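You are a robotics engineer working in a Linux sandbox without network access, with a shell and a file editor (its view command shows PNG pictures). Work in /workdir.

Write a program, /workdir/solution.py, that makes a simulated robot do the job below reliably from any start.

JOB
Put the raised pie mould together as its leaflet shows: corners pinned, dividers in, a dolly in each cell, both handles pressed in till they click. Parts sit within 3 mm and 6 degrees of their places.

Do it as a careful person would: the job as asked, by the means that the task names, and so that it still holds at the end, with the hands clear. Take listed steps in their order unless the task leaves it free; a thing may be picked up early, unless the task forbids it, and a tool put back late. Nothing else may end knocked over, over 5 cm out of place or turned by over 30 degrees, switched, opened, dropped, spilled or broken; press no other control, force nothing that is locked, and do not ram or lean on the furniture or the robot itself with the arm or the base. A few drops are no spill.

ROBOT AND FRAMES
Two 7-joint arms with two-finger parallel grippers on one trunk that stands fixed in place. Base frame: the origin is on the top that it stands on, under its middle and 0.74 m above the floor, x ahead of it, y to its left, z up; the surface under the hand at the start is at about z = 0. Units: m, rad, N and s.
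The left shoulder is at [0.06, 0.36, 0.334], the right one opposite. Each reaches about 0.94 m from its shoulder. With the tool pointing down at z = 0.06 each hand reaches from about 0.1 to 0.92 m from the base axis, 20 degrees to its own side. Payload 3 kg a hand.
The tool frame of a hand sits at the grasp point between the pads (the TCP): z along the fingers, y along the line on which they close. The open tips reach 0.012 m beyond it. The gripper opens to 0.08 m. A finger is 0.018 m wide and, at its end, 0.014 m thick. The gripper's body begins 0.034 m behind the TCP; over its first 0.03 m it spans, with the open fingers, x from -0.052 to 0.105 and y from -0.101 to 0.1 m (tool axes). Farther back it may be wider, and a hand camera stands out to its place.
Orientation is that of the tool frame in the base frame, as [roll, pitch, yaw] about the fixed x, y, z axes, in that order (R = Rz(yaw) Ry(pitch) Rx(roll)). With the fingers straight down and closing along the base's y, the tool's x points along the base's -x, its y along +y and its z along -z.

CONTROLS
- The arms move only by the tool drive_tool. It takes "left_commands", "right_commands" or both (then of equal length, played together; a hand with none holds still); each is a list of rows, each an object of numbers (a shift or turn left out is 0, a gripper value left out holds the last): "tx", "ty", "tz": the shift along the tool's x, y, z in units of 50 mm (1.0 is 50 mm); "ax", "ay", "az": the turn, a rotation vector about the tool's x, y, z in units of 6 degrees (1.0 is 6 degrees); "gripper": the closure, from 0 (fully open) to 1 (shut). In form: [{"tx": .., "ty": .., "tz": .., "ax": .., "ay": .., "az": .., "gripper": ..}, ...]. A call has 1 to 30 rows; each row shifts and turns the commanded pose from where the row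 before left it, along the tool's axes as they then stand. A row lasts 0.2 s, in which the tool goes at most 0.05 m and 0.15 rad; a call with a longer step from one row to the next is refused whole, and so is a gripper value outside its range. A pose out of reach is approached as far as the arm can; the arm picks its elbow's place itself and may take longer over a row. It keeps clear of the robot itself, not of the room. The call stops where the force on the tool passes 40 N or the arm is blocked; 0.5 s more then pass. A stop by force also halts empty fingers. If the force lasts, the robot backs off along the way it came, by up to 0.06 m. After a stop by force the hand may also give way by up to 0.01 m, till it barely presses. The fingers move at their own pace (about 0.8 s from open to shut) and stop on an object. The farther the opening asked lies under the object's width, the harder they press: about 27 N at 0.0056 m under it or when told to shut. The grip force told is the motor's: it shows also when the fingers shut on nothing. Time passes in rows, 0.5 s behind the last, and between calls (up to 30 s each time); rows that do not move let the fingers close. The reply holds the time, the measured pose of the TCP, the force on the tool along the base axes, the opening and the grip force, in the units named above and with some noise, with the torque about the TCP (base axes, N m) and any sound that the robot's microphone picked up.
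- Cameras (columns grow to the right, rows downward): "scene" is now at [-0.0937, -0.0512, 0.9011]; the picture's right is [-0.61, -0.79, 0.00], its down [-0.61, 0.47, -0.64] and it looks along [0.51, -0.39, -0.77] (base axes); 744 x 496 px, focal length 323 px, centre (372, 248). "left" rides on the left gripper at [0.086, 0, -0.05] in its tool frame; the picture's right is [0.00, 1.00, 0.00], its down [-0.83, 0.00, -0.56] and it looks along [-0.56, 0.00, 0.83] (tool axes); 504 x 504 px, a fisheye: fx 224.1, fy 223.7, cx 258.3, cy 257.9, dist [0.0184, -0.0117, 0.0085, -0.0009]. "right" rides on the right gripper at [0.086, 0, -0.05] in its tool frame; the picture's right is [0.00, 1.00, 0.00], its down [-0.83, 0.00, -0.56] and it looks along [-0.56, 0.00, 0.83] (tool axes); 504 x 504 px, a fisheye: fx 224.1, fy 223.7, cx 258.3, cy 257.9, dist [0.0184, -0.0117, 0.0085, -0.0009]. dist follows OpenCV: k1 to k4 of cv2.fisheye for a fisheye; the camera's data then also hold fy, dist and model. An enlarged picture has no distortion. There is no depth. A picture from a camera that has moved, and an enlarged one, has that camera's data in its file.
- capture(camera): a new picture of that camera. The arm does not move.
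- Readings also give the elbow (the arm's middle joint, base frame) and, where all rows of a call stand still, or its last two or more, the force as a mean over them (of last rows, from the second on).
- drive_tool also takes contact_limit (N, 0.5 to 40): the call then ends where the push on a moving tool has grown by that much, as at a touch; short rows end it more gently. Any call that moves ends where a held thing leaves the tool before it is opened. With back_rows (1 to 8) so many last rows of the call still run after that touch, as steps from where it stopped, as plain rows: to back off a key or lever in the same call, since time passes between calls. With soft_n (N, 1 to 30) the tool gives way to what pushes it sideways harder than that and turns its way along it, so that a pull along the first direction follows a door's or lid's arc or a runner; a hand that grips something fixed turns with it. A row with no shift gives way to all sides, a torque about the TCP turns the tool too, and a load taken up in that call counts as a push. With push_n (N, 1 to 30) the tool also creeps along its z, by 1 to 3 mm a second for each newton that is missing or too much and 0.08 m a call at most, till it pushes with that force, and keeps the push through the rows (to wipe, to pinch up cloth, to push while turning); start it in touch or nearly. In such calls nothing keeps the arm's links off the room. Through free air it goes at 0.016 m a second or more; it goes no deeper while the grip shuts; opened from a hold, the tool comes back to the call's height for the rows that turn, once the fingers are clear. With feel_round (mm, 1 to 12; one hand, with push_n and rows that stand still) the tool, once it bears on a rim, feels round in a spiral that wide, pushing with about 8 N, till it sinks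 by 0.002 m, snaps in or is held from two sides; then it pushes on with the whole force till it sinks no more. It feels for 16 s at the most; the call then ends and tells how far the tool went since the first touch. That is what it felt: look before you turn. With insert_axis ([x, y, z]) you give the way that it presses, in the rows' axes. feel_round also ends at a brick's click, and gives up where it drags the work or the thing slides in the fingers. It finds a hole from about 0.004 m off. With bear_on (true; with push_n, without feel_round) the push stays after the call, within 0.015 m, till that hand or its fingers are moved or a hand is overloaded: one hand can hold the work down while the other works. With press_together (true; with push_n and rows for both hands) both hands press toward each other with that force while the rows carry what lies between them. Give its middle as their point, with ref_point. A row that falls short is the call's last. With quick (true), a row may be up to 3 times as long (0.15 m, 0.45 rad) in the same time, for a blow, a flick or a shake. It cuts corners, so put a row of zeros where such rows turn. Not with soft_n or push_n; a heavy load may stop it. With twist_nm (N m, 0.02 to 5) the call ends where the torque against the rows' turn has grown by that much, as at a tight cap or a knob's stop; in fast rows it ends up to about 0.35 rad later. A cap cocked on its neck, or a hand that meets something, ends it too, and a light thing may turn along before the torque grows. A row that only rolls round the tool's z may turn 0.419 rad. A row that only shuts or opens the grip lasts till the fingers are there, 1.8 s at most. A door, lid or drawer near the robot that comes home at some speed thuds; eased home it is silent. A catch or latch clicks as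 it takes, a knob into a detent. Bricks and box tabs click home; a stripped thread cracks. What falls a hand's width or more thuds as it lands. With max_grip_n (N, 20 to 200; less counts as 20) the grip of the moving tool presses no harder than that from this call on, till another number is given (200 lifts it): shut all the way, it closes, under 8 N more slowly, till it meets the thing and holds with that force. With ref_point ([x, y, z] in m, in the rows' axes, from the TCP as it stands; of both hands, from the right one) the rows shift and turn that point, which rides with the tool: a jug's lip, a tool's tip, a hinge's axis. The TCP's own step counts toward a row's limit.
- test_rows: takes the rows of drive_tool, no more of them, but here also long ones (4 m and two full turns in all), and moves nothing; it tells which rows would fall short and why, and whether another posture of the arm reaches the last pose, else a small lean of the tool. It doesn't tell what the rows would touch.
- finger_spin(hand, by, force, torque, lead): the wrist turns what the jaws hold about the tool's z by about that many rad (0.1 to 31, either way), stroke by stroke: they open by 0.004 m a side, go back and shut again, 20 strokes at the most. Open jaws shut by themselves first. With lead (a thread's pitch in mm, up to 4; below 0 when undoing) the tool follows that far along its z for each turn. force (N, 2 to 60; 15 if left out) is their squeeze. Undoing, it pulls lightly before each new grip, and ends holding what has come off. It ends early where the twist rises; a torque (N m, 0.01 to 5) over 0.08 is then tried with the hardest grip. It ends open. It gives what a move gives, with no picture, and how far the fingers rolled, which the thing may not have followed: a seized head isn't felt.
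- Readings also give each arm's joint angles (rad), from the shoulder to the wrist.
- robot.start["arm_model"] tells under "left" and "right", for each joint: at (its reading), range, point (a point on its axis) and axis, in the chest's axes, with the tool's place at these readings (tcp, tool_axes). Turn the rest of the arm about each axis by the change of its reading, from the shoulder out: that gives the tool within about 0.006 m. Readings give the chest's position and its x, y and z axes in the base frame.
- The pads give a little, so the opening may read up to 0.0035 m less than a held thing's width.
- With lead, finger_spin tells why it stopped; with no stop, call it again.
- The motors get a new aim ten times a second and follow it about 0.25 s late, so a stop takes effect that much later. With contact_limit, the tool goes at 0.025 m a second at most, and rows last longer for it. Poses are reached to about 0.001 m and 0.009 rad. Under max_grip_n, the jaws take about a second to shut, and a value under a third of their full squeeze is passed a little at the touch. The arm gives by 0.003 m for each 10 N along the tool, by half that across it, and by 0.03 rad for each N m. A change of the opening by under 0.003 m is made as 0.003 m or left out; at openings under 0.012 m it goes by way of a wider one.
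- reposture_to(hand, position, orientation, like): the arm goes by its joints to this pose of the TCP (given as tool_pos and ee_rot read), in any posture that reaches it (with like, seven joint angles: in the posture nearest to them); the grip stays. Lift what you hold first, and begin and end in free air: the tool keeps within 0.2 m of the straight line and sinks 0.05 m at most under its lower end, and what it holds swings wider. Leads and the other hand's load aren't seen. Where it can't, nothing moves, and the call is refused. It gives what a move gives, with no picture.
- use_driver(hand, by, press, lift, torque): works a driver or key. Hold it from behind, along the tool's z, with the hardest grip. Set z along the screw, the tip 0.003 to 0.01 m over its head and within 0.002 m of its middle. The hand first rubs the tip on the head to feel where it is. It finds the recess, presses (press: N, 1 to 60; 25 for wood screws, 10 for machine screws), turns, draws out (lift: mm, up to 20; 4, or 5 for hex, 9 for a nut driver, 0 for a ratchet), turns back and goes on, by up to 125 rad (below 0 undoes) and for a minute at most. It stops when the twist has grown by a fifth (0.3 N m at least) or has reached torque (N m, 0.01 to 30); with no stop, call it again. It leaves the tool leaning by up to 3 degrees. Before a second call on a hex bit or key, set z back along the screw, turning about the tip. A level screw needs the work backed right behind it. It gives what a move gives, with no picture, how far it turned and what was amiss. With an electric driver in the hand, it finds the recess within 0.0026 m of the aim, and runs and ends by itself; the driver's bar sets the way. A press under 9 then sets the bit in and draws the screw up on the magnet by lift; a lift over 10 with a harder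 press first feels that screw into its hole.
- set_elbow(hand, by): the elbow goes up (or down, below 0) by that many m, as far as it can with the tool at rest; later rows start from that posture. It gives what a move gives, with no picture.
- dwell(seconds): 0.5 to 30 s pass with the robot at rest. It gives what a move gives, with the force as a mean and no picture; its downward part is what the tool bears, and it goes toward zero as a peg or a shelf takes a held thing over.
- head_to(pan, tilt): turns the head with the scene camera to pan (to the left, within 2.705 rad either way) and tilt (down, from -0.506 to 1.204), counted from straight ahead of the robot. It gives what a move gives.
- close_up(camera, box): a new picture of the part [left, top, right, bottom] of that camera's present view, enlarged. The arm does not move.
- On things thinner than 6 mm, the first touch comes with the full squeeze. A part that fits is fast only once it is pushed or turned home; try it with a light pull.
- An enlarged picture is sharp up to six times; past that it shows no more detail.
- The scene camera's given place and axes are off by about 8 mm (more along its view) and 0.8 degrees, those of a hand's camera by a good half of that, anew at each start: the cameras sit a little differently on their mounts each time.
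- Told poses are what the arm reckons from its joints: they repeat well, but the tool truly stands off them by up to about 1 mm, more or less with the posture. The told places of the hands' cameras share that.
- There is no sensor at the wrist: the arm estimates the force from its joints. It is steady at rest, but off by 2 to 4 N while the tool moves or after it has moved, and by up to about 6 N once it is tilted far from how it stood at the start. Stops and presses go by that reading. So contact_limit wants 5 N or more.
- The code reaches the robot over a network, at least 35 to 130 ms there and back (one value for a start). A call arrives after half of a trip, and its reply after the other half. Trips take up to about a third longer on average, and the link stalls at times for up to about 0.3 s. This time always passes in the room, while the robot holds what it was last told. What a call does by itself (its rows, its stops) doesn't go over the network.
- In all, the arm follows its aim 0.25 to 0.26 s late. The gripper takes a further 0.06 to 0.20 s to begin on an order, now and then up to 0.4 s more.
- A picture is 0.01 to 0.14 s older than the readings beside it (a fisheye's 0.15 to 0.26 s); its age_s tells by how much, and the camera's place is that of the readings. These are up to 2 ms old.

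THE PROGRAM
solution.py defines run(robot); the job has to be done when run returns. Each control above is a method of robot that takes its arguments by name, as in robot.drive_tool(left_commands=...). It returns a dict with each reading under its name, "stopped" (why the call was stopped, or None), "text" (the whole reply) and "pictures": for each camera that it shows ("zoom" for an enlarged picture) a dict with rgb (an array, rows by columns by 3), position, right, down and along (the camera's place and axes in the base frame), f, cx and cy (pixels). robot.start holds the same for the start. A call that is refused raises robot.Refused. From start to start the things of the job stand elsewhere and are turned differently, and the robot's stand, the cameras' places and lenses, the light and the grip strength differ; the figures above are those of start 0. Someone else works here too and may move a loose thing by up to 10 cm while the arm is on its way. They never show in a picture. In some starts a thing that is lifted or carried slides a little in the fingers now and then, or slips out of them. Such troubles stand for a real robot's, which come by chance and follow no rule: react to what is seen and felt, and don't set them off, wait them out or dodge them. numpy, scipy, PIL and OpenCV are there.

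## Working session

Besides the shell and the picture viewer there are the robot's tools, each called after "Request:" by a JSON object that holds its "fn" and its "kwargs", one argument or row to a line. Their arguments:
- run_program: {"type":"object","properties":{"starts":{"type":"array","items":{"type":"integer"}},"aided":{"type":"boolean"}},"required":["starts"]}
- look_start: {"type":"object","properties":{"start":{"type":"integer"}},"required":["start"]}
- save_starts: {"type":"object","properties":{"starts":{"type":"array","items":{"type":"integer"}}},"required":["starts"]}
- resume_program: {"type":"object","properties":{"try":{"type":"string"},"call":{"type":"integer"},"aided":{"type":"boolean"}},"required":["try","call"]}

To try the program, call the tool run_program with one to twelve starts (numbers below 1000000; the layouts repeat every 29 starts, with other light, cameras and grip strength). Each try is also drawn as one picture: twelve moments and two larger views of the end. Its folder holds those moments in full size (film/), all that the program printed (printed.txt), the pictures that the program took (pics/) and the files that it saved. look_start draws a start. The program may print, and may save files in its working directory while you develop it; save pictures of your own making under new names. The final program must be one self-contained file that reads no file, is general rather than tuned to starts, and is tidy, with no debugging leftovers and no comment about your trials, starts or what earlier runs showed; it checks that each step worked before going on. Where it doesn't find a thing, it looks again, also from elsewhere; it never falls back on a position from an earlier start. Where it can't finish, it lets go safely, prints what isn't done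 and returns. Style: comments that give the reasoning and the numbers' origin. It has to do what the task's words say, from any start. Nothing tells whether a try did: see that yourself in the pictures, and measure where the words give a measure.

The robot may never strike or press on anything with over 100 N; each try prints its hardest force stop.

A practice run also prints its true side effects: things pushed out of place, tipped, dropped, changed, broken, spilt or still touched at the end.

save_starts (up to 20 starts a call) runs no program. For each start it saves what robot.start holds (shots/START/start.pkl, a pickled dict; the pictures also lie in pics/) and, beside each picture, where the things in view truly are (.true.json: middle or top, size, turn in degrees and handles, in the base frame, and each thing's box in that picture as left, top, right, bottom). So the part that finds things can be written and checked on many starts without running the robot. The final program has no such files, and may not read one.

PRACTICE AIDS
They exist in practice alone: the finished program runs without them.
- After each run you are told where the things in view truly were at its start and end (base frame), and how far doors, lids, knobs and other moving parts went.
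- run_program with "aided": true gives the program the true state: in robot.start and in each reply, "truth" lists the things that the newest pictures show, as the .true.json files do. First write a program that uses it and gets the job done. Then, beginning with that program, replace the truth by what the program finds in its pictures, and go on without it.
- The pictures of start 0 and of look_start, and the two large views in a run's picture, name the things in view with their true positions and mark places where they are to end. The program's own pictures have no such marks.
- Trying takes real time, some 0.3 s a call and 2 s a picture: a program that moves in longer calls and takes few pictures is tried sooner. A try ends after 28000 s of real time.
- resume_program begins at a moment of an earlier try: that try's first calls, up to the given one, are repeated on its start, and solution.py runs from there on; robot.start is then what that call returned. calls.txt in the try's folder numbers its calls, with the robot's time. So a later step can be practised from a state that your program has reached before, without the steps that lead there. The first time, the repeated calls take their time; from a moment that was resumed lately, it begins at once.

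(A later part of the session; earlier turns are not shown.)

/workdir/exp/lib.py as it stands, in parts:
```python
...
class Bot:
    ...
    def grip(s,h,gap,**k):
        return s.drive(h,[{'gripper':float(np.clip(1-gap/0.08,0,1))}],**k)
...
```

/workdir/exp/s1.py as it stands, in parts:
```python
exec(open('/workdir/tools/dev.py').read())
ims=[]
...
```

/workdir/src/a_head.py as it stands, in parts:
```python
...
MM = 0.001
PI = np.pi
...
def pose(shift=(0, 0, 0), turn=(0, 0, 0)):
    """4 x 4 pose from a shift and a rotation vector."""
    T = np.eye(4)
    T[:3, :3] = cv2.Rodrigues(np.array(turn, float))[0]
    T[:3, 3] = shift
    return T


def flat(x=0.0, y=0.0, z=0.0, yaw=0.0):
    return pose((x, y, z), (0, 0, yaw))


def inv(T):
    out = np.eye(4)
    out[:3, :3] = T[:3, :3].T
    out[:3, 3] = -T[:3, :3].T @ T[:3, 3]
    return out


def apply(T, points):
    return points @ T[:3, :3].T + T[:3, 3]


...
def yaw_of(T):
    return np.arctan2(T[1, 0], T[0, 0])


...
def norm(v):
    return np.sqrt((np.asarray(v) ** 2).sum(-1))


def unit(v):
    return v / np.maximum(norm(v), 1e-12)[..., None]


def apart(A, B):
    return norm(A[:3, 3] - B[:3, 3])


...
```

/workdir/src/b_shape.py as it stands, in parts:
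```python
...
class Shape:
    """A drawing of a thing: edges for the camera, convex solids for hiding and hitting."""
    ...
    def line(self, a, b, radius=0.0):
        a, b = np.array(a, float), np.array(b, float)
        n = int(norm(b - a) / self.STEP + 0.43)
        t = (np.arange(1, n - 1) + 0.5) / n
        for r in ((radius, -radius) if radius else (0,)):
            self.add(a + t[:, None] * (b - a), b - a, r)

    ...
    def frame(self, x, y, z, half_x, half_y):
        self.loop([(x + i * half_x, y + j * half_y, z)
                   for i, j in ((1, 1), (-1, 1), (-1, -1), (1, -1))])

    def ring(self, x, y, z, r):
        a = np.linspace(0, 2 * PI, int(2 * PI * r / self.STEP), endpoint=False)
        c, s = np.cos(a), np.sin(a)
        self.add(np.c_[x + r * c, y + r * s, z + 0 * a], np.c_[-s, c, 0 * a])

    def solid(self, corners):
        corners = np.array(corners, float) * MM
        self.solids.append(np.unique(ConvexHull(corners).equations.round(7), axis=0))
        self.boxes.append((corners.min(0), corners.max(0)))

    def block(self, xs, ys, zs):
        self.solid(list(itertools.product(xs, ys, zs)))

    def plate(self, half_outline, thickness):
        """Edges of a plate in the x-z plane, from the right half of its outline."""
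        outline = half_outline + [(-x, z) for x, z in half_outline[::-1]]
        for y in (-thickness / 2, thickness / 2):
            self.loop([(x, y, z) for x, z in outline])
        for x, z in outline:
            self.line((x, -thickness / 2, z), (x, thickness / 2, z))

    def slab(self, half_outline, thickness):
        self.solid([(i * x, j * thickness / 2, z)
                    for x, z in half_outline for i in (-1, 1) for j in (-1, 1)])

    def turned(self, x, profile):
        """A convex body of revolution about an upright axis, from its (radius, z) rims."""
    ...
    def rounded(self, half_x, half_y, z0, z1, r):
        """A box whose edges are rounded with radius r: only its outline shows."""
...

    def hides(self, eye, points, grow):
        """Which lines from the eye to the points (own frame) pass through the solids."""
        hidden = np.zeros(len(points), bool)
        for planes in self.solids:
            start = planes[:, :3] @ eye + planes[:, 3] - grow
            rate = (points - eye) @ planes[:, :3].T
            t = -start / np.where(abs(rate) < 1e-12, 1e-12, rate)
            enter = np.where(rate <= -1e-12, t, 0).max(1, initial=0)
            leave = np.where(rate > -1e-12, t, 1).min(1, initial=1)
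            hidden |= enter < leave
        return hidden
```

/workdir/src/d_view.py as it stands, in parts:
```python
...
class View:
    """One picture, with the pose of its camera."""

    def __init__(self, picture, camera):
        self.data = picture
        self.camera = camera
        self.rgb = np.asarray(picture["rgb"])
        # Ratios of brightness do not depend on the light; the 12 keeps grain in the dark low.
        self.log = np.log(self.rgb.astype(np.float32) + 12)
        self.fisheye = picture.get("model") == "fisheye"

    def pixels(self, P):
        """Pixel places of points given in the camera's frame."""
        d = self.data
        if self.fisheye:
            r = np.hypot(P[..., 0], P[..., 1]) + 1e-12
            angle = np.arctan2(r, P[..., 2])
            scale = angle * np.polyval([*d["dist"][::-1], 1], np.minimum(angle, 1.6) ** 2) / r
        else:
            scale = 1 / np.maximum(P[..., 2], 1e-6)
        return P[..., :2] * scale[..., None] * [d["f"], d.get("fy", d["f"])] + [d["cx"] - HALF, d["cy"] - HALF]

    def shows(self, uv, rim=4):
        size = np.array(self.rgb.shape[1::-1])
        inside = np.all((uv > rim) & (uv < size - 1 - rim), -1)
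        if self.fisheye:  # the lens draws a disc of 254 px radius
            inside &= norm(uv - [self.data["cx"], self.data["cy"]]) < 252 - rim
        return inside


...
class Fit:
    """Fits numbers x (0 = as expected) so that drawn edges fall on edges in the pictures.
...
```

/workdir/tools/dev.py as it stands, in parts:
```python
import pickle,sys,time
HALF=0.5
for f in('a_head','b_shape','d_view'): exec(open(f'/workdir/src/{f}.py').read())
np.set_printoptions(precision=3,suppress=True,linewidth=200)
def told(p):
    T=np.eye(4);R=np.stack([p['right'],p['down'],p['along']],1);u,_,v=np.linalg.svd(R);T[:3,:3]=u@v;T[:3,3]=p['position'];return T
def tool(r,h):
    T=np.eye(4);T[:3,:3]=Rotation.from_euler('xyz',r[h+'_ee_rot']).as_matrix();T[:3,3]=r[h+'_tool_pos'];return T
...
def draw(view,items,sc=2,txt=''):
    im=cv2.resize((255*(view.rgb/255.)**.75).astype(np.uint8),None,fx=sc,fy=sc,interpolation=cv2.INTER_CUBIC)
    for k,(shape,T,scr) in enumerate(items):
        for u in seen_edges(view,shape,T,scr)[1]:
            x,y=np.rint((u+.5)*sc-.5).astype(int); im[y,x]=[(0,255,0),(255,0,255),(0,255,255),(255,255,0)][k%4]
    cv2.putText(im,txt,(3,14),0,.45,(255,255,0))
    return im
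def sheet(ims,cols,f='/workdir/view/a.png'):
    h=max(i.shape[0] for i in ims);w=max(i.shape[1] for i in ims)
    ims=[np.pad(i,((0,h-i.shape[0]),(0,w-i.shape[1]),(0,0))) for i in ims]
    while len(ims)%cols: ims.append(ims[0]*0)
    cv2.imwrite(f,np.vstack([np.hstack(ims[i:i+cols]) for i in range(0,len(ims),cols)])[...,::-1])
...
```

View /workdir/view/a.png

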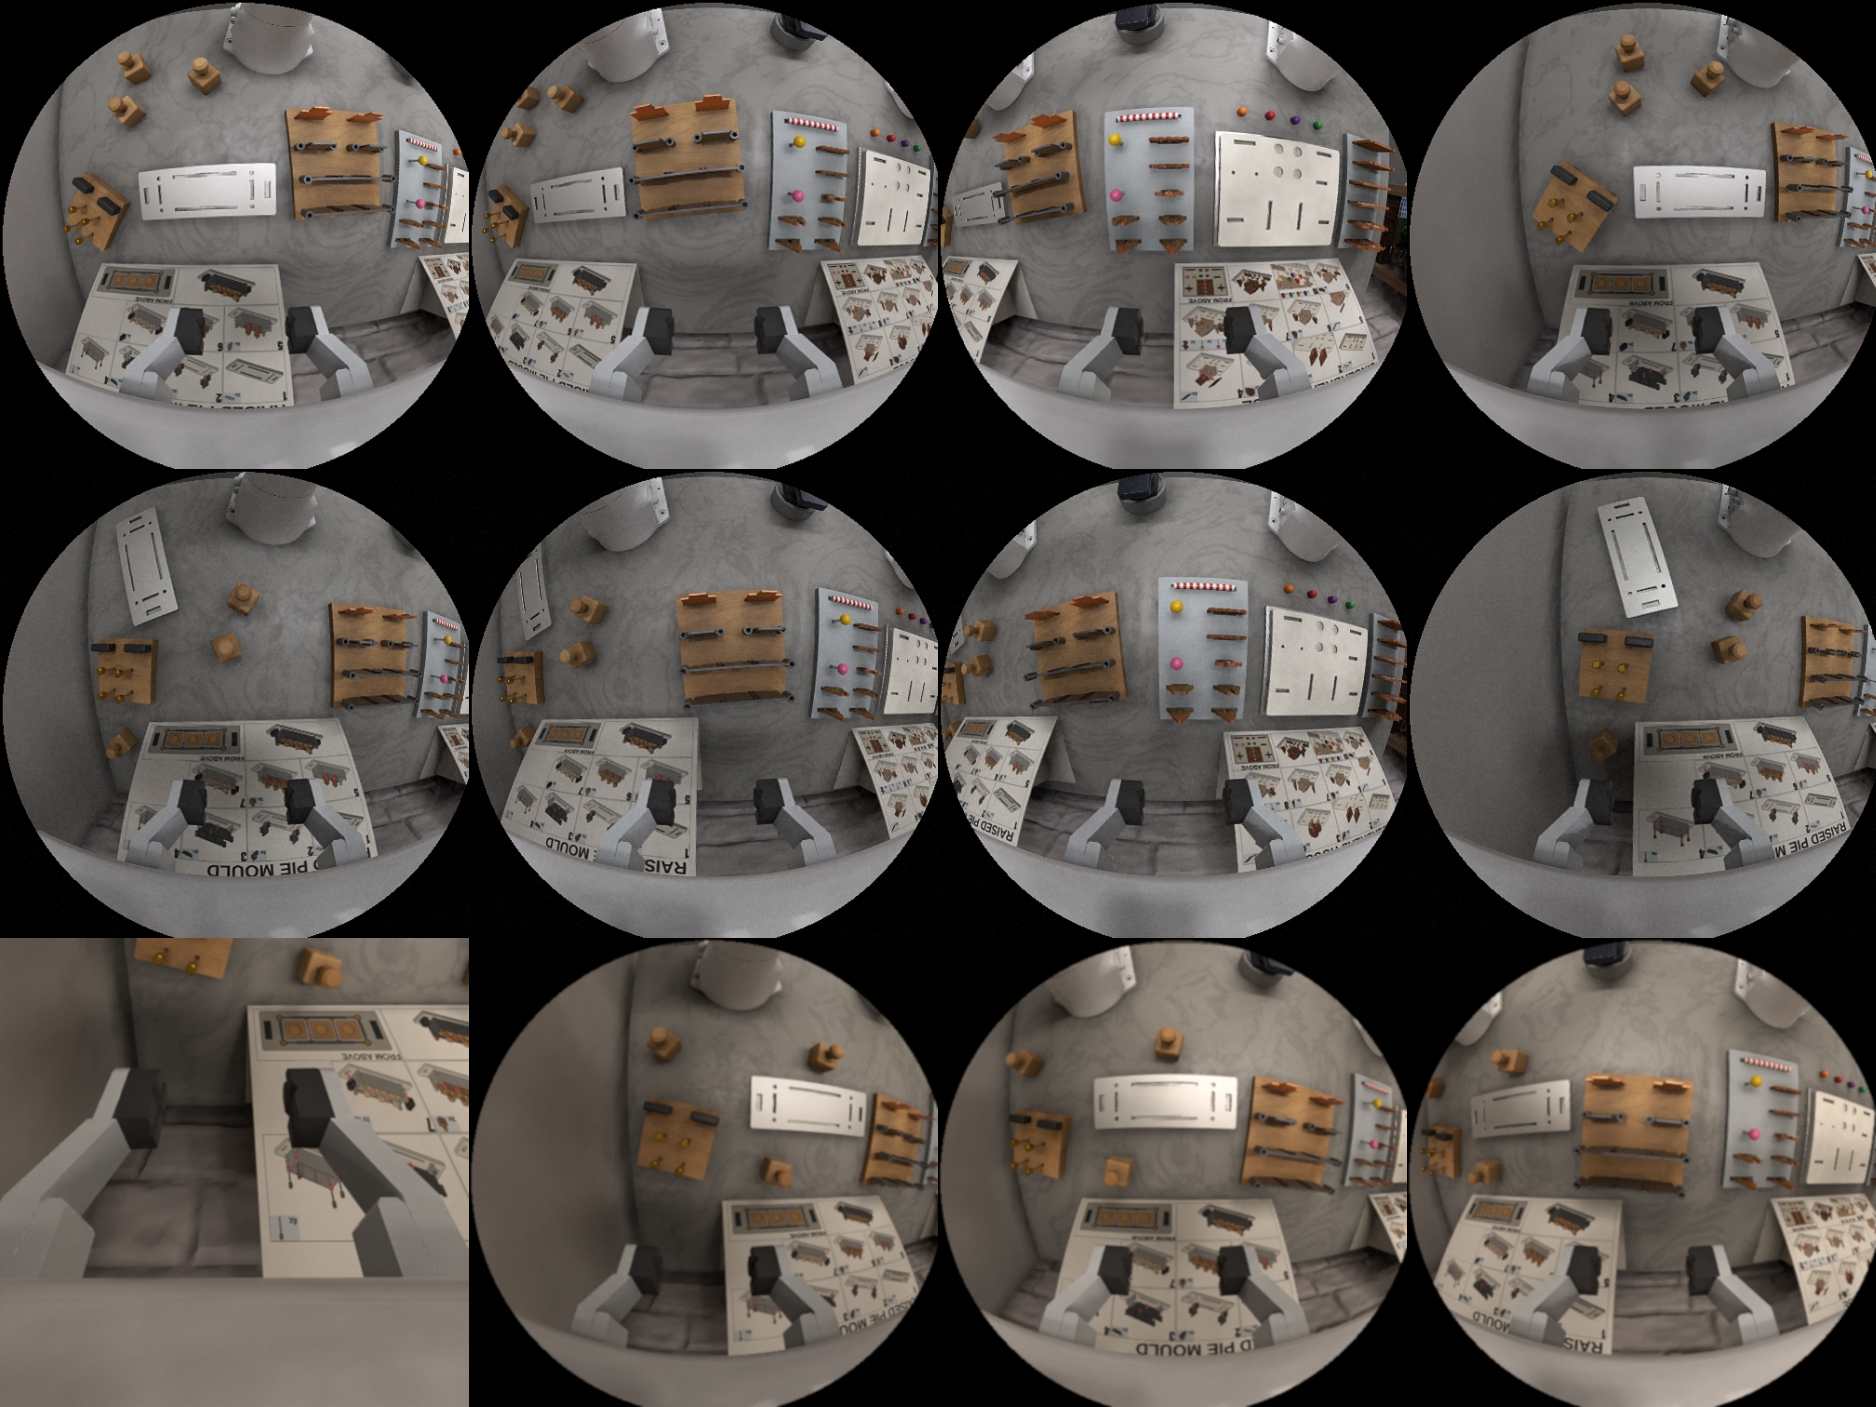

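```bash
cd /workdir && python3 - <<'E'
s=open('src/d_view.py').read()
s=s.replace('''        return P[..., :2] * scale[..., None] * [d["f"], d.get("fy", d["f"])] + [d["cx"] - HALF, d["cy"] - HALF]
''','''        centre = [d["cx"] - 0.5, d["cy"] - 0.5]  # arrays count from a pixel's middle
        return P[..., :2] * scale[..., None] * [d["f"], d.get("fy", d["f"])] + centre
''')
open('src/d_view.py','w').write(s)
s=open('src/a_head.py').read()
s=s.replace('''def inv(T):''','''def moved(x):
    return pose(x[:3], x[3:6])


def inv(T):''')
open('src/a_head.py','w').write(s)
s=open('tools/dev.py').read()
s=s.replace("HALF=0.5\nfor f in('a_head','b_shape','d_view'): exec(open(f'/workdir/src/{f}.py').read())","import glob\nfor f in sorted(glob.glob('/workdir/src/*.py')): exec(compile(open(f).read(),f,'exec'))")
open('tools/dev.py','w').write(s)
E
cat > src/c_parts.py <<'E'

# -------------------------------------------------------------------------- drawings
# Sizes in mm, measured on the kit.  Each origin is the middle of the thing's underside.

def draw_board(half_x, half_y, height):
    s = Shape()
    s.block((-half_x, half_x), (-half_y, half_y), (0, height))
    for k in (-1, 1):  # the corners are rounded, so the lines stop short of them
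        s.line((5 - half_x, k * half_y, height), (half_x - 5, k * half_y, height))
        s.line((k * half_x, 5 - half_y, height), (k * half_x, half_y - 5, height))
    return s


def draw_base():
    s = draw_board(135.7, 49.85, 14)
    for k in (-1, 1):
        s.frame(0, k * 32, 14, 61.3, 3.3)
        s.frame(k * 90, 0, 14, 3.3, 19.3)
        s.frame(k * 120, 0, 14, 5.3, 16.3)
        s.ring(k * 90, 32, 14, 4.1)
        s.ring(k * 90, -32, 14, 4.1)
    return s


def draw_wall(outline, knuckle_x, knuckle_z):
    s = Shape()
    s.plate(outline, 4)
    s.slab(outline[:3], 4)
    s.slab(outline[3:], 4)
    for x in (-knuckle_x, knuckle_x):
        s.turned(x, [(7.2, z) for z in knuckle_z])
        s.ring(x, 0, knuckle_z[1], 4.45)  # the funnel that takes the pin
    return s


def draw_short_wall():
    outline = [(16.5, 0), (18, 1.5), (18, 8), (23.6, 8), (23.6, 65.5), (21.1, 68)]
    return draw_wall(outline, 32, (8, 36.5))


def draw_long_wall():
    s = draw_wall([(58.5, 0), (60, 1.5), (60, 8), (79.3, 8), (81.8, 10.5), (81.8, 68)],
                  90, (37, 68))
    for x in (-33.8, -26.2, 26.2, 33.8):  # ribs for the dividers, on the -y face only
        s.block((x - 1.5, x + 1.5), (-5, -2), (8, 65))
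        for side in (-1.5, 1.5):
            s.line((x + side, -5, 8), (x + side, -5, 63))
    return s


def draw_divider():
    s = Shape()
    outline = [(27.2, 0), (29.2, 2), (29.2, 56), (16, 56), (12.9, 78)]
    s.plate(outline, 2.9)
    s.slab(outline[:3], 2.9)
    s.slab(outline[3:], 2.9)
    return s


def draw_pin():
    s = Shape()
    s.turned(0, [(1.0, 0), (2.5, 3), (2.5, 67)])
    s.turned(0, [(7, 67), (7, 81), (5, 83)])
    return s


def draw_dolly():
    s = Shape()
    s.rounded(22.5, 22.5, 0, 50, 4)
    s.turned(0, [(8, 50), (8, 66)])
    s.turned(0, [(8, 66), (13.5, 71), (13.5, 86), (10.5, 89)])
    return s


def draw_handle():
    s = Shape()
    s.rounded(23.9, 7.9, 8, 38, 3.5)
    tab = [(13.5, 0), (15, 1.5), (15, 8)]
    s.plate(tab, 8)
    s.slab(tab, 8)
    return s


def draw_leaflet():
    """The sheet in its own plane; it leans back by LEAFLET_SLOPE about its lower edge."""
    s = Shape()
    s.block((-210, 210), (0, 325), (-200, 0))
    s.line((-210, 0, 0), (210, 0, 0))
    for x in (-210, 210):
        s.line((x, 0, 0), (x, 250, 0))
    return s


def draw_finger():
    """In the tool's frame, with its pad's face at y = 0."""
    s = Shape()
    s.block((-8.9, 8.9), (0, 14.3), (-5.2, 10.3))
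    s.solid([(k * x, y, z) for k in (-1, 1) for x, y, z in
             ((8.9, 8.15, -5.2), (8.9, 15.5, -5.2), (10, 26.6, -24), (10, 18.1, -24))])
    s.block((-10, 10), (11, 27), (-40, -25))
    s.line((8.9, 1, 10.25), (8.9, 14.3, 10.25))
    s.line((8.9, 1, -5.2), (8.9, 9.4, -5.2))
    s.line((-8.9, 1, -5.2), (-8.9, 8.15, -5.2))
    s.line((8.9, 8.15, -5.2), (-8.9, 8.15, -5.2))
    s.line((8.9, 8.15, -5.2), (10, 18.1, -24))
    s.line((8.9, 15.5, -5.2), (10, 26.6, -24))
    for y in (9.4, 14.3):
        s.line((8.9, y, -5.2), (8.9, y, 10.25))
    return s


def draw_palm():
    s = Shape()
    s.block((-21, 21), (-102, 102), (-44, -34))
    s.block((-31, 31), (-104, 104), (-105, -44))
    s.block((-52, -28), (-15, 15), (-80, -45))     # plug
    s.block((-25, 25), (-90, 90), (-155, -105))    # cable
    return s


def draw_camera():
    s = Shape()
    s.block((72, 106), (-15, 15), (-78, -38))
    s.block((28, 90), (-10, 10), (-105, -60))      # bracket
    return s


class Kind:
    """A sort of part.

    grip:   height on the part at which the TCP takes it, and the width between the pads
    across: heading of the tool's x on the part; None where the grip is round
    turns:  in how many turns about the upright it fits its place; None for any
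    entry:  how far above its place it first meets the mould
    places: (x, y, z, yaw in degrees) on the base, from the leaflet's plan
    """

    def __init__(self, name, shape, grip, across, turns, entry, places):
        self.name, self.shape, self.across, self.turns = name, shape, across, turns
        self.grip_z, self.width, self.entry = grip[0] * MM, grip[1] * MM, entry * MM
        self.places = [in_mm(*place) for place in places]


def in_mm(x, y, z, yaw=0):
    return flat(x * MM, y * MM, z * MM, np.radians(yaw))


SHORT = Kind("short wall", draw_short_wall(), (58, 4), 0, 2, 8,
             [(90, 0, 6, 90), (-90, 0, 6, 90)])
LONG = Kind("long wall", draw_long_wall(), (60, 4), 0, 1, 32,
            [(0, 32, 6, 0), (0, -32, 6, 180)])
PIN = Kind("pin", draw_pin(), (80, 14), None, None, 67,
           [(x, y, 7) for x in (90, -90) for y in (32, -32)])
DIVIDER = Kind("divider", draw_divider(), (71, 3), 0, 2, 60,
               [(30, 0, 14, 90), (-30, 0, 14, 90)])
DOLLY = Kind("dolly", draw_dolly(), (81, 27), None, 4, 78,
             [(0, 0, 14), (60, 0, 14), (-60, 0, 14)])
# A handle is taken by its ends: across it, a finger would not fit beside the short wall.
HANDLE = Kind("handle", draw_handle(), (29, 48), PI / 2, 2, 8,
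              [(120, 0, 6, 90), (-120, 0, 6, 90)])
ORDER = (SHORT, LONG, PIN, DIVIDER, DOLLY, HANDLE)

BASE, RACK, BLOCK = draw_base(), draw_board(99.6, 104.7, 18), draw_board(65, 65, 32)
LEAFLET, LEAFLET_SLOPE = draw_leaflet(), np.radians(55)
FINGER, PALM, CAMERA = draw_finger(), draw_palm(), draw_camera()

# The slots and holes of the two wooden holders in which the kit stands.
IN_RACK = ([(LONG, in_mm(0, y, 10)) for y in (30, 90)]
           + [(SHORT, in_mm(x, -30, 10)) for x in (-56, 56)]
           + [(DIVIDER, in_mm(x, -90, 9)) for x in (-56, 56)])
IN_BLOCK = ([(PIN, in_mm(x, y, 6)) for x in (-22, 22) for y in (-2, 44)]
            + [(HANDLE, in_mm(x, -46.5, 24)) for x in (-41, 41)])

E
cat > exp/s2.py <<'E'
exec(open('/workdir/tools/dev.py').read())
M0=pose((.086,0,-.05),(0,-0.5968,0))@flat(yaw=PI/2)
def load(s):
    S=pickle.load(open(glob.glob(f'/workdir/runs/00[89]_start{s}/shots.pkl')[0],'rb'));Mn=inv(tool(S[0]['start'],'right'))@told(S[0]['cam0'])
    v=View(S[0],None);g=S[0]['read']['right_finger_gap']
    f=Fit([(v,FINGER,lambda x,k=k:inv(Mn@moved(x))@flat(yaw=k*PI)@flat(y=g/2),[]) for k in(0,1)],[.004,.004,.009,.008,.008,.008])
    return [View(p,told(p)@moved(f.x)) for p in S[1:]],f
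if __name__=='__main__':
  ims=[]
  for s in range(29,34):
    t=time.time();V,f=load(s);print(s,f.x*1000,f.support,f.doubt*1000,time.time()-t)
    X,Y=np.meshgrid(np.arange(.8,-.05,-.003),np.arange(.7,-.95,-.003),indexing='ij')
    for v in V[:3]:
        uv=v.pixels(apply(inv(v.camera),np.stack([X,Y,0*X],-1))).astype(np.float32);im=cv2.remap(v.rgb,uv,None,cv2.INTER_LINEAR)
        for y in np.arange(-.88,-.5,.1): cv2.line(im,(int((0.7-y)/.003),0),(int((0.7-y)/.003),60),(255,0,0))
        for x in(.52,.72): cv2.line(im,(200,int((0.8-x)/.003)),(260,int((0.8-x)/.003)),(255,0,0))
        ims.append(im)
  sheet(ims,3)
E
python3 exp/s2.py
```

```text
29 [-3.577  0.704  3.667  7.125 -1.34   2.674] 0.8848943857811293 [0.526 0.289 0.207 3.651 4.66  2.546] 0.06573486328125
30 [  1.602   4.475   3.62    5.835   4.427 -10.225] 0.8409107812057484 [0.518 0.299 0.2   3.736 4.689 2.423] 0.04885292053222656
31 [-3.435 -1.93   1.35   5.848  1.468  3.945] 0.856576980321703 [0.551 0.324 0.234 3.948 4.697 2.652] 0.05451178550720215
32 [0.567 2.375 9.38  7.652 6.429 3.3  ] 0.8051715187505005 [0.458 0.246 0.178 3.31  4.225 2.376] 0.04959893226623535
33 [-3.887  3.159  5.3    7.442  2.669  4.261] 0.8195953829186271 [0.512 0.272 0.195 3.52  4.648 2.484] 0.0485382080078125
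```

View /workdir/view/a.png

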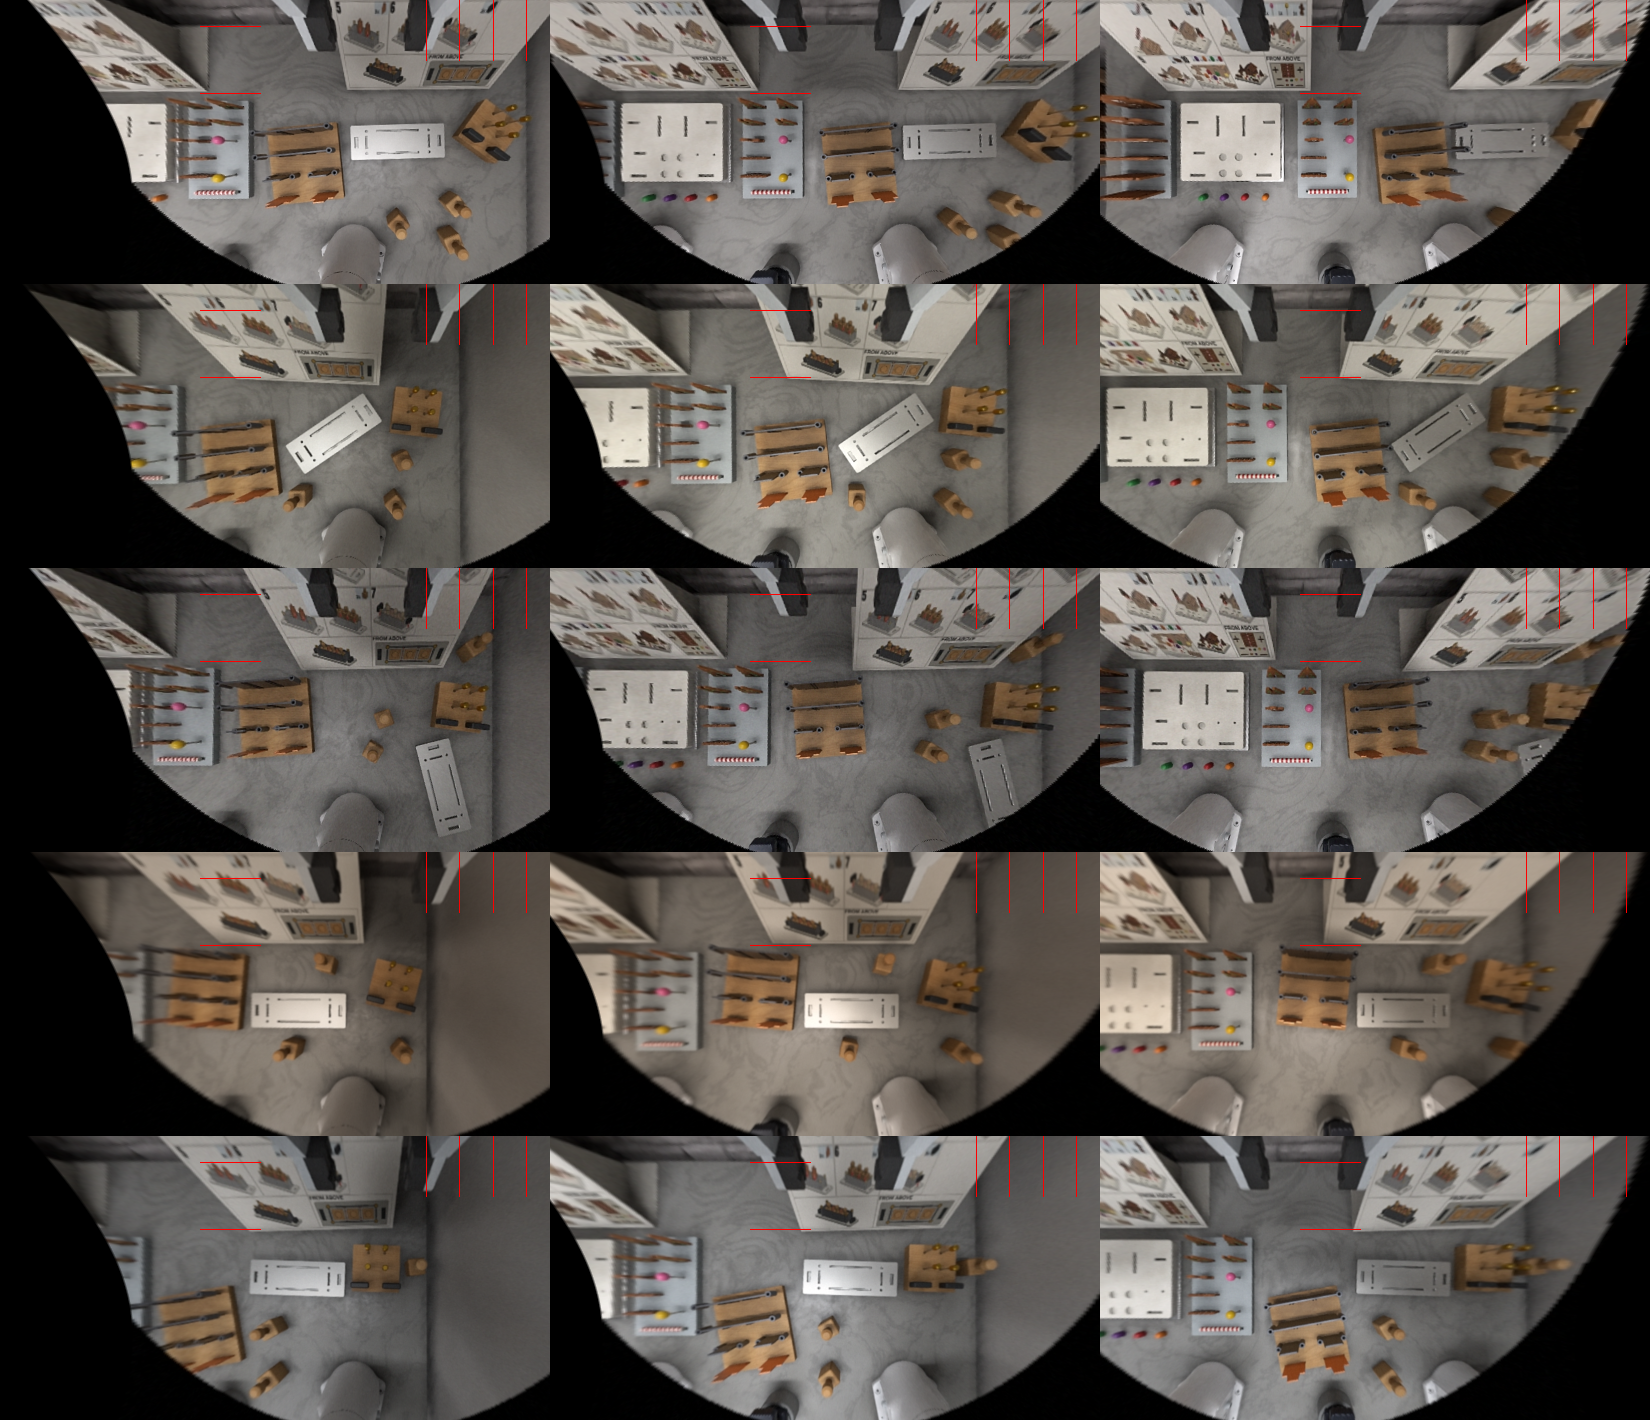

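```bash
cd /workdir && python3 - <<'E'
s=open('src/b_shape.py').read()
s=s.replace('''        hidden = np.zeros(len(points), bool)
        for planes in self.solids:
''','''        hidden = np.zeros(len(points), bool)
        low, high = self.bounds()
        beside = norm(np.cross(unit(points - eye), (low + high) / 2 - eye))
        if np.all(beside > norm(high - low) / 2):
            return hidden
        for planes in self.solids:
''')
s=s.replace('''    def hides(self''','''    def bounds(self):
        return np.min(self.boxes, (0, 1)), np.max(self.boxes, (0, 1))

    def corners(self):
        return np.array(list(itertools.product(*zip(*self.bounds()))))

    def hides(self''')
open('src/b_shape.py','w').write(s)
s=open('src/d_view.py').read()
s=s.replace('''    """One picture, with the pose of its camera."""

    def __init__(self, picture, camera):
        self.data = picture
        self.camera = camera
''','''    """One picture, the pose of its camera and the (shape, pose) pairs of the hand in it."""

    def __init__(self, picture, camera, hand=()):
        self.data, self.camera, self.hand = picture, camera, list(hand)
''')
open('src/d_view.py','w').write(s)
E
cat > src/e_scene.py <<'E'

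# ----------------------------------------------------------------------------- scene

class Thing:
    """A shape at a pose.  It moves with its holder: the rack, block, base or hand."""

    def __init__(self, name, shape, T, holder=None, kind=None):
        self.name, self.shape, self.kind = name, shape, kind
        self.put(T, holder)

    def put(self, T, holder):
        self.holder = holder
        self.local = inv(holder.pose) @ T if holder else T

    @property
    def pose(self):
        return self.holder.pose @ self.local if self.holder else self.local


class TopView:
    """The table from above, on a grid, at any height; made from several pictures."""

    CELL = 0.003
    XS, YS = np.arange(-0.1, 0.8, CELL), np.arange(-1.0, 0.7, CELL)

    def __init__(self, views):
        self.views = views
        self.layers = {}

    def layer(self, cue, z):
        """A cue at height z (mm), as a mean in which the nearest cameras count most."""
        if (cue, z) not in self.layers:
            grid = np.stack(np.meshgrid(self.XS, self.YS, z * MM, indexing="ij"), -1)[:, :, 0]
            total, weights = 0, 1.0
            for view in self.views:
                P = apply(inv(view.camera), grid)
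                uv = view.pixels(P).astype(np.float32)
                # Most of a picture is grey table: its median takes out light and colour cast.
                grey = np.median(view.log[40:300, 100:400], (0, 1))
                image = cv2.remap(view.log, uv, None, cv2.INTER_LINEAR) - grey
                weight = view.shows(uv, 6) / norm(P) ** 5
                total, weights = total + weight * getattr(self, cue)(image), weights + weight
            self.layers[cue, z] = cv2.GaussianBlur((total / weights).real, (0, 0), 0.7) + 1j * \
                cv2.GaussianBlur((total / weights).imag, (0, 0), 0.7)
        return self.layers[cue, z]

    @staticmethod
    def wood(image):
        return np.clip((image[..., 0] - image[..., 2] - 0.15) / 0.3, 0, 1)

    @staticmethod
    def light(image):
        return np.clip(image.mean(2), -0.6, 0.6)

    @staticmethod
    def edge(image):
        """+1 on an edge along x, -1 on one along y: twice its heading, as a complex number."""
        gx, gy = np.gradient(image, axis=(0, 1))
        doubled = ((gy - 1j * gx) ** 2).mean(2)
        return doubled / (abs(doubled) + 0.04 ** 2)

    def scan(self, cue, probes, yaws, allowed):
        """Yield the poses at which a pattern of (weight, z, points) probes scores best."""
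        best = np.full(allowed.shape, -9, np.float32)
        heading = np.zeros(allowed.shape)
        pad, (rows, columns) = 90, allowed.shape
        for yaw in yaws:
            score = np.zeros_like(best)
            spin = np.exp(-2j * yaw) if cue == "edge" else 1
            for weight, z, points in probes:
                field = (self.layer(cue, z) * spin).real * weight / len(points)
                field = np.pad(field.astype(np.float32), pad)
                cells = points * MM @ flat(yaw=yaw)[:2, :2].T / self.CELL
                for i, j in np.rint(cells).astype(int) + pad:
                    score += field[i:i + rows, j:j + columns]
            heading[score > best] = yaw
            best = np.maximum(best, score)
        best[~allowed] = -9
        while best.max() > 0:
            i, j = np.unravel_index(best.argmax(), best.shape)
            self.last = best.max()
            yield flat(self.XS[i], self.YS[j], 0, heading[i, j])
            best[max(i - 12, 0):i + 13, max(j - 12, 0):j + 13] = -9

    def inside(self, T, low, high):
        grid = np.stack(np.meshgrid(self.XS, self.YS, 0, indexing="ij"), -1)[:, :, 0]
        P = apply(inv(T), grid)
        return np.all((P > low) & (P < high), -1)


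def rim(half_x, half_y, count=8):
    """Points round a rectangle."""
    t = np.linspace(-1, 1, count, endpoint=False)
    one = np.ones(count)
    return np.c_[np.r_[t, one, -t, -one] * half_x, np.r_[-one, t, one, -t] * half_y]


def pattern(shape):
    """How to search the top view for a shape: cue, probes and headings."""
    if shape is BASE:
        lengthwise = abs(BASE.along[:, 0]) > 0.7
        probes = [(1, 14, BASE.points[lengthwise][::25, :2] / MM),
                  (-1, 14, BASE.points[~lengthwise][::20, :2] / MM)]
        return "edge", probes, np.arange(0, PI, 0.04)
    if shape is LEAFLET:  # its white margin against the darker table
        probes = [(sign, 3, np.c_[np.linspace(-200, 200, 16), np.full(16, 2 + 6 * sign)])
                  for sign in (1, -1)]
        for z, sign in itertools.product((25, 50, 85), (1, -1)):
            x, y = 210 - 6 * sign, z / np.tan(LEAFLET_SLOPE)
            probes.append((sign / 3, z, np.array([(x, y), (-x, y)])))
        return "light", probes, np.arange(-0.4, 0.4, 0.02) - PI / 2
    if shape is DOLLY.shape:
        probes = [(0.5, 85, rim(6, 6, 1)), (0.3, 50, rim(16, 16, 3)), (0.2, 3, rim(16, 16, 3)),
                  (-0.3, 85, rim(26, 26, 3)), (-0.4, 50, rim(30, 30, 4)), (-0.3, 3, rim(30, 30, 4))]
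        return "wood", probes, np.arange(0, PI / 2, 0.13)
    x, y, z = shape.bounds()[1] / MM
    probes = [(0.7, z, rim(x - 6, y - 6)), (0.3, z, rim(x / 2, y / 2, 4)),
              (-0.5, z, rim(x + 6, y + 6)), (-0.5, 3, rim(x + 6, y + 6))]
    return "wood", probes, np.arange(0, PI if x != y else PI / 2, 0.05)


class Scene:
    """What is known of the table."""

    def __init__(self):
        self.things = []
        self.side = None  # y of the table's right edge; the room's wall stands just beyond it

    def riders(self, holder):
        return [thing for thing in self.things if thing.holder is holder]

    def measure(self, thing, views, spread, pivot=0.0, riders=True):
        """Fit a thing's pose.  spread: (x, y, z in mm, turns in mrad) about a pivot height."""
        group = [thing] + (self.riders(thing) if riders else [])
        middle = thing.pose @ flat(z=pivot)
        sights = []
        for view, member in itertools.product(views, group):
            A, B = inv(view.camera) @ middle, inv(middle) @ member.pose
            screens = view.hand + [(other.shape, inv(view.camera) @ other.pose)
                                   for other in self.things if other is not member]
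            sights.append((view, member.shape, lambda x, A=A, B=B: A @ moved(x) @ B, screens))
        fit = Fit(sights, np.maximum(spread, 1e-3) * 0.001)
        fit.pose = middle @ moved(fit.x) @ flat(z=-pivot)
        return fit

    def find(self, thing, top, near=None):
        """Put a thing where the top view shows it; False if it is nowhere to be seen."""
        allowed = top.inside(np.eye(4) if near is None else near,
                             *np.array([-1, 1]) * (2 if near is None else 0.16))
        for other in self.things:
            if other is not thing and not other.holder:
                low, high = other.shape.bounds()
                allowed &= ~top.inside(other.pose, low - 0.018, high + 0.018)
        # A bare holder looks alike from four sides; the parts in it tell which is the front.
        turns = 4 if thing.shape in (RACK, BLOCK) else 2 if self.riders(thing) else 1
        fits = []
        for T in itertools.islice(top.scan(*pattern(thing.shape), allowed), 4):
            views = sorted(top.views, key=lambda view: apart(view.camera, T))[:2]
            for k in range(turns):
                thing.put(T @ flat(yaw=2 * PI * k / turns), None)
                fits.append(self.measure(thing, views, (5, 5, 1, 0, 0, 2.5 / thing.shape.bounds()[1][0])))
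            print('   ', thing.name, '%.2f' % top.last, T[:2, 3], ['%.2f' % f.support for f in fits[-turns:]])
        best = max(fits[:turns], key=lambda fit: fit.support)
        thing.put(flat(*best.pose[:2, 3], 0, yaw_of(best.pose)), None)
        return True

E
python3 - <<'E'
s=open('/workdir/src/c_parts.py').read()
a=s.index('def draw_leaflet');b=s.index('def draw_finger')
s=s[:a]+'''def draw_leaflet():
    """From the middle of its lower edge; the sheet leans back on a wedge."""
    s = Shape()
    s.solid([(x, y, z) for x in (-210, 210) for y, z in ((0, 0), (190, 0), (190, 268), (0, 2))])
    s.line((-210, 0, 2), (210, 0, 2))
    for x in (-210, 210):
        s.line((x, 0, 2), (x, 95, 135))
    return s


'''+s[b:]
s=s.replace("np.radians(55)","np.arctan2(266, 190)")
open('/workdir/src/c_parts.py','w').write(s)
E
cat > exp/s3.py <<'E'
src=open('/workdir/exp/s2.py').read();exec(src[:src.index("if __name__")])
ims=[]
for s in map(int,sys.argv[1:]):
    V,f=load(s);top=TopView(V);sc=Scene();print(s)
    for n,sh,kit in(('leaflet',LEAFLET,[]),('leaflet',LEAFLET,[]),('base',BASE,[]),('rack',RACK,IN_RACK),('block',BLOCK,IN_BLOCK))+(('dolly',DOLLY.shape,[]),)*3:
        t=time.time();th=Thing(n,sh,np.eye(4));sc.things+=[th]+[Thing(k.name,k.shape,T,th,k) for k,T in kit];sc.find(th,top);print(n,th.pose[:2,3],'%.1f %.1fs'%(np.degrees(yaw_of(th.pose)),time.time()-t))
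    ims+=[draw(v,[(t.shape,inv(v.camera)@t.pose,[]) for t in sc.things],1.8)[:650] for v in V[:2]]
sheet(ims,2)
E
python3 exp/s3.py 32 33
```

```text
32
    leaflet 0.92 [ 0.521 -0.181] ['0.78']
    leaflet 0.79 [0.524 0.587] ['0.78']
    leaflet 0.59 [0.524 0.494] ['0.56']
    leaflet 0.55 [ 0.59  -0.178] ['0.46']
leaflet [ 0.524 -0.182] -90.2 0.6s
    leaflet 0.79 [0.524 0.587] ['0.78']
    leaflet 0.59 [0.524 0.494] ['0.56']
    leaflet 0.50 [0.599 0.647] ['0.67']
    leaflet 0.46 [0.524 0.659] ['0.76']
leaflet [0.527 0.587] -89.6 0.3s
    base 1.39 [ 0.326 -0.202] ['0.92']
    base 0.77 [ 0.326 -0.163] ['0.68']
    base 0.68 [ 0.326 -0.241] ['0.64']
    base 0.61 [0.347 0.293] ['0.55']
base [ 0.326 -0.203] 89.5 0.7s
    rack 0.56 [0.386 0.059] ['0.68', '0.54', '0.79', '0.55']
    rack 0.37 [0.317 0.065] ['0.52', '0.43', '0.61', '0.48']
    rack 0.33 [0.389 0.101] ['0.55', '0.44', '0.55', '0.48']
    rack 0.32 [0.467 0.053] ['0.59', '0.48', '0.57', '0.46']
rack [0.388 0.059] -95.1 4.7s
    block 0.62 [ 0.395 -0.475] ['0.62', '0.52', '0.81', '0.50']
    block 0.34 [ 0.404 -0.436] ['0.46', '0.46', '0.51', '0.38']
    block 0.30 [ 0.434 -0.487] ['0.64', '0.50', '0.52', '0.44']
    block 0.29 [ 0.386 -0.514] ['0.52', '0.42', '0.57', '0.45']
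block [ 0.393 -0.476] -104.1 4.3s
    dolly 0.70 [ 0.221 -0.493] ['0.80']
    dolly 0.69 [ 0.455 -0.289] ['0.78']
    dolly 0.68 [ 0.224 -0.193] ['0.81']
    dolly 0.46 [0.287 0.263] ['0.58']
dolly [ 0.217 -0.496] 48.5 0.4s
    dolly 0.69 [ 0.455 -0.289] ['0.77']
    dolly 0.68 [ 0.224 -0.193] ['0.82']
    dolly 0.46 [0.287 0.263] ['0.58']
    dolly 0.39 [0.242 0.473] ['0.61']
dolly [ 0.455 -0.29 ] 70.5 0.3s
    dolly 0.68 [ 0.224 -0.193] ['0.80']
    dolly 0.46 [0.287 0.263] ['0.57']
    dolly 0.39 [0.242 0.473] ['0.57']
    dolly 0.39 [0.464 0.26 ] ['0.54']
dolly [ 0.224 -0.193] 82.0 0.3s
33
    leaflet 0.89 [ 0.515 -0.265] ['0.79']
    leaflet 0.83 [0.521 0.584] ['0.80']
    leaflet 0.65 [0.521 0.494] ['0.60']
    leaflet 0.51 [0.599 0.644] ['0.66']
leaflet [ 0.518 -0.269] -88.5 0.5s
    leaflet 0.83 [0.521 0.584] ['0.79']
    leaflet 0.65 [0.521 0.494] ['0.60']
    leaflet 0.51 [0.599 0.644] ['0.67']
    leaflet 0.51 [0.521 0.659] ['0.80']
leaflet [0.524 0.587] -89.6 0.3s
    base 1.38 [ 0.374 -0.199] ['0.92']
    base 0.76 [0.287 0.107] ['0.66']
    base 0.69 [0.296 0.068] ['0.58']
    base 0.63 [ 0.377 -0.16 ] ['0.65']
base [ 0.374 -0.2  ] 88.0 0.7s
    rack 0.49 [0.203 0.068] ['0.40', '0.47', '0.48', '0.46']
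    rack 0.35 [ 0.371 -0.466] ['0.38', '0.42', '0.42', '0.42']
    rack 0.35 [ 0.434 -0.463] ['0.49', '0.50', '0.46', '0.49']
    rack 0.33 [0.251 0.08 ] ['0.55', '0.56', '0.62', '0.55']
rack [0.189 0.069] -80.1 4.7s
    block 0.68 [ 0.401 -0.427] ['0.51', '0.70', '0.56', '0.86']
    block 0.38 [ 0.401 -0.388] ['0.55', '0.47', '0.59', '0.47']
    block 0.32 [ 0.401 -0.466] ['0.46', '0.58', '0.53', '0.62']
    block 0.30 [ 0.44 -0.43] ['0.65', '0.42', '0.51', '0.40']
block [ 0.4   -0.427] -91.9 5.0s
    dolly 0.75 [ 0.404 -0.532] ['0.77']
    dolly 0.68 [ 0.239 -0.139] ['0.75']
    dolly 0.63 [ 0.104 -0.142] ['0.83']
    dolly 0.48 [0.284 0.26 ] ['0.58']
dolly [ 0.403 -0.535] 6.1 0.6s
    dolly 0.68 [ 0.239 -0.139] ['0.76']
    dolly 0.63 [ 0.104 -0.142] ['0.83']
    dolly 0.48 [0.284 0.26 ] ['0.57']
    dolly 0.41 [0.239 0.473] ['0.61']
dolly [ 0.237 -0.14 ] 5.1 0.5s
    dolly 0.63 [ 0.104 -0.142] ['0.84']
    dolly 0.48 [0.284 0.26 ] ['0.59']
    dolly 0.41 [0.239 0.473] ['0.61']
    dolly 0.40 [0.461 0.257] ['0.58']
dolly [ 0.102 -0.142] 34.9 0.3s
```

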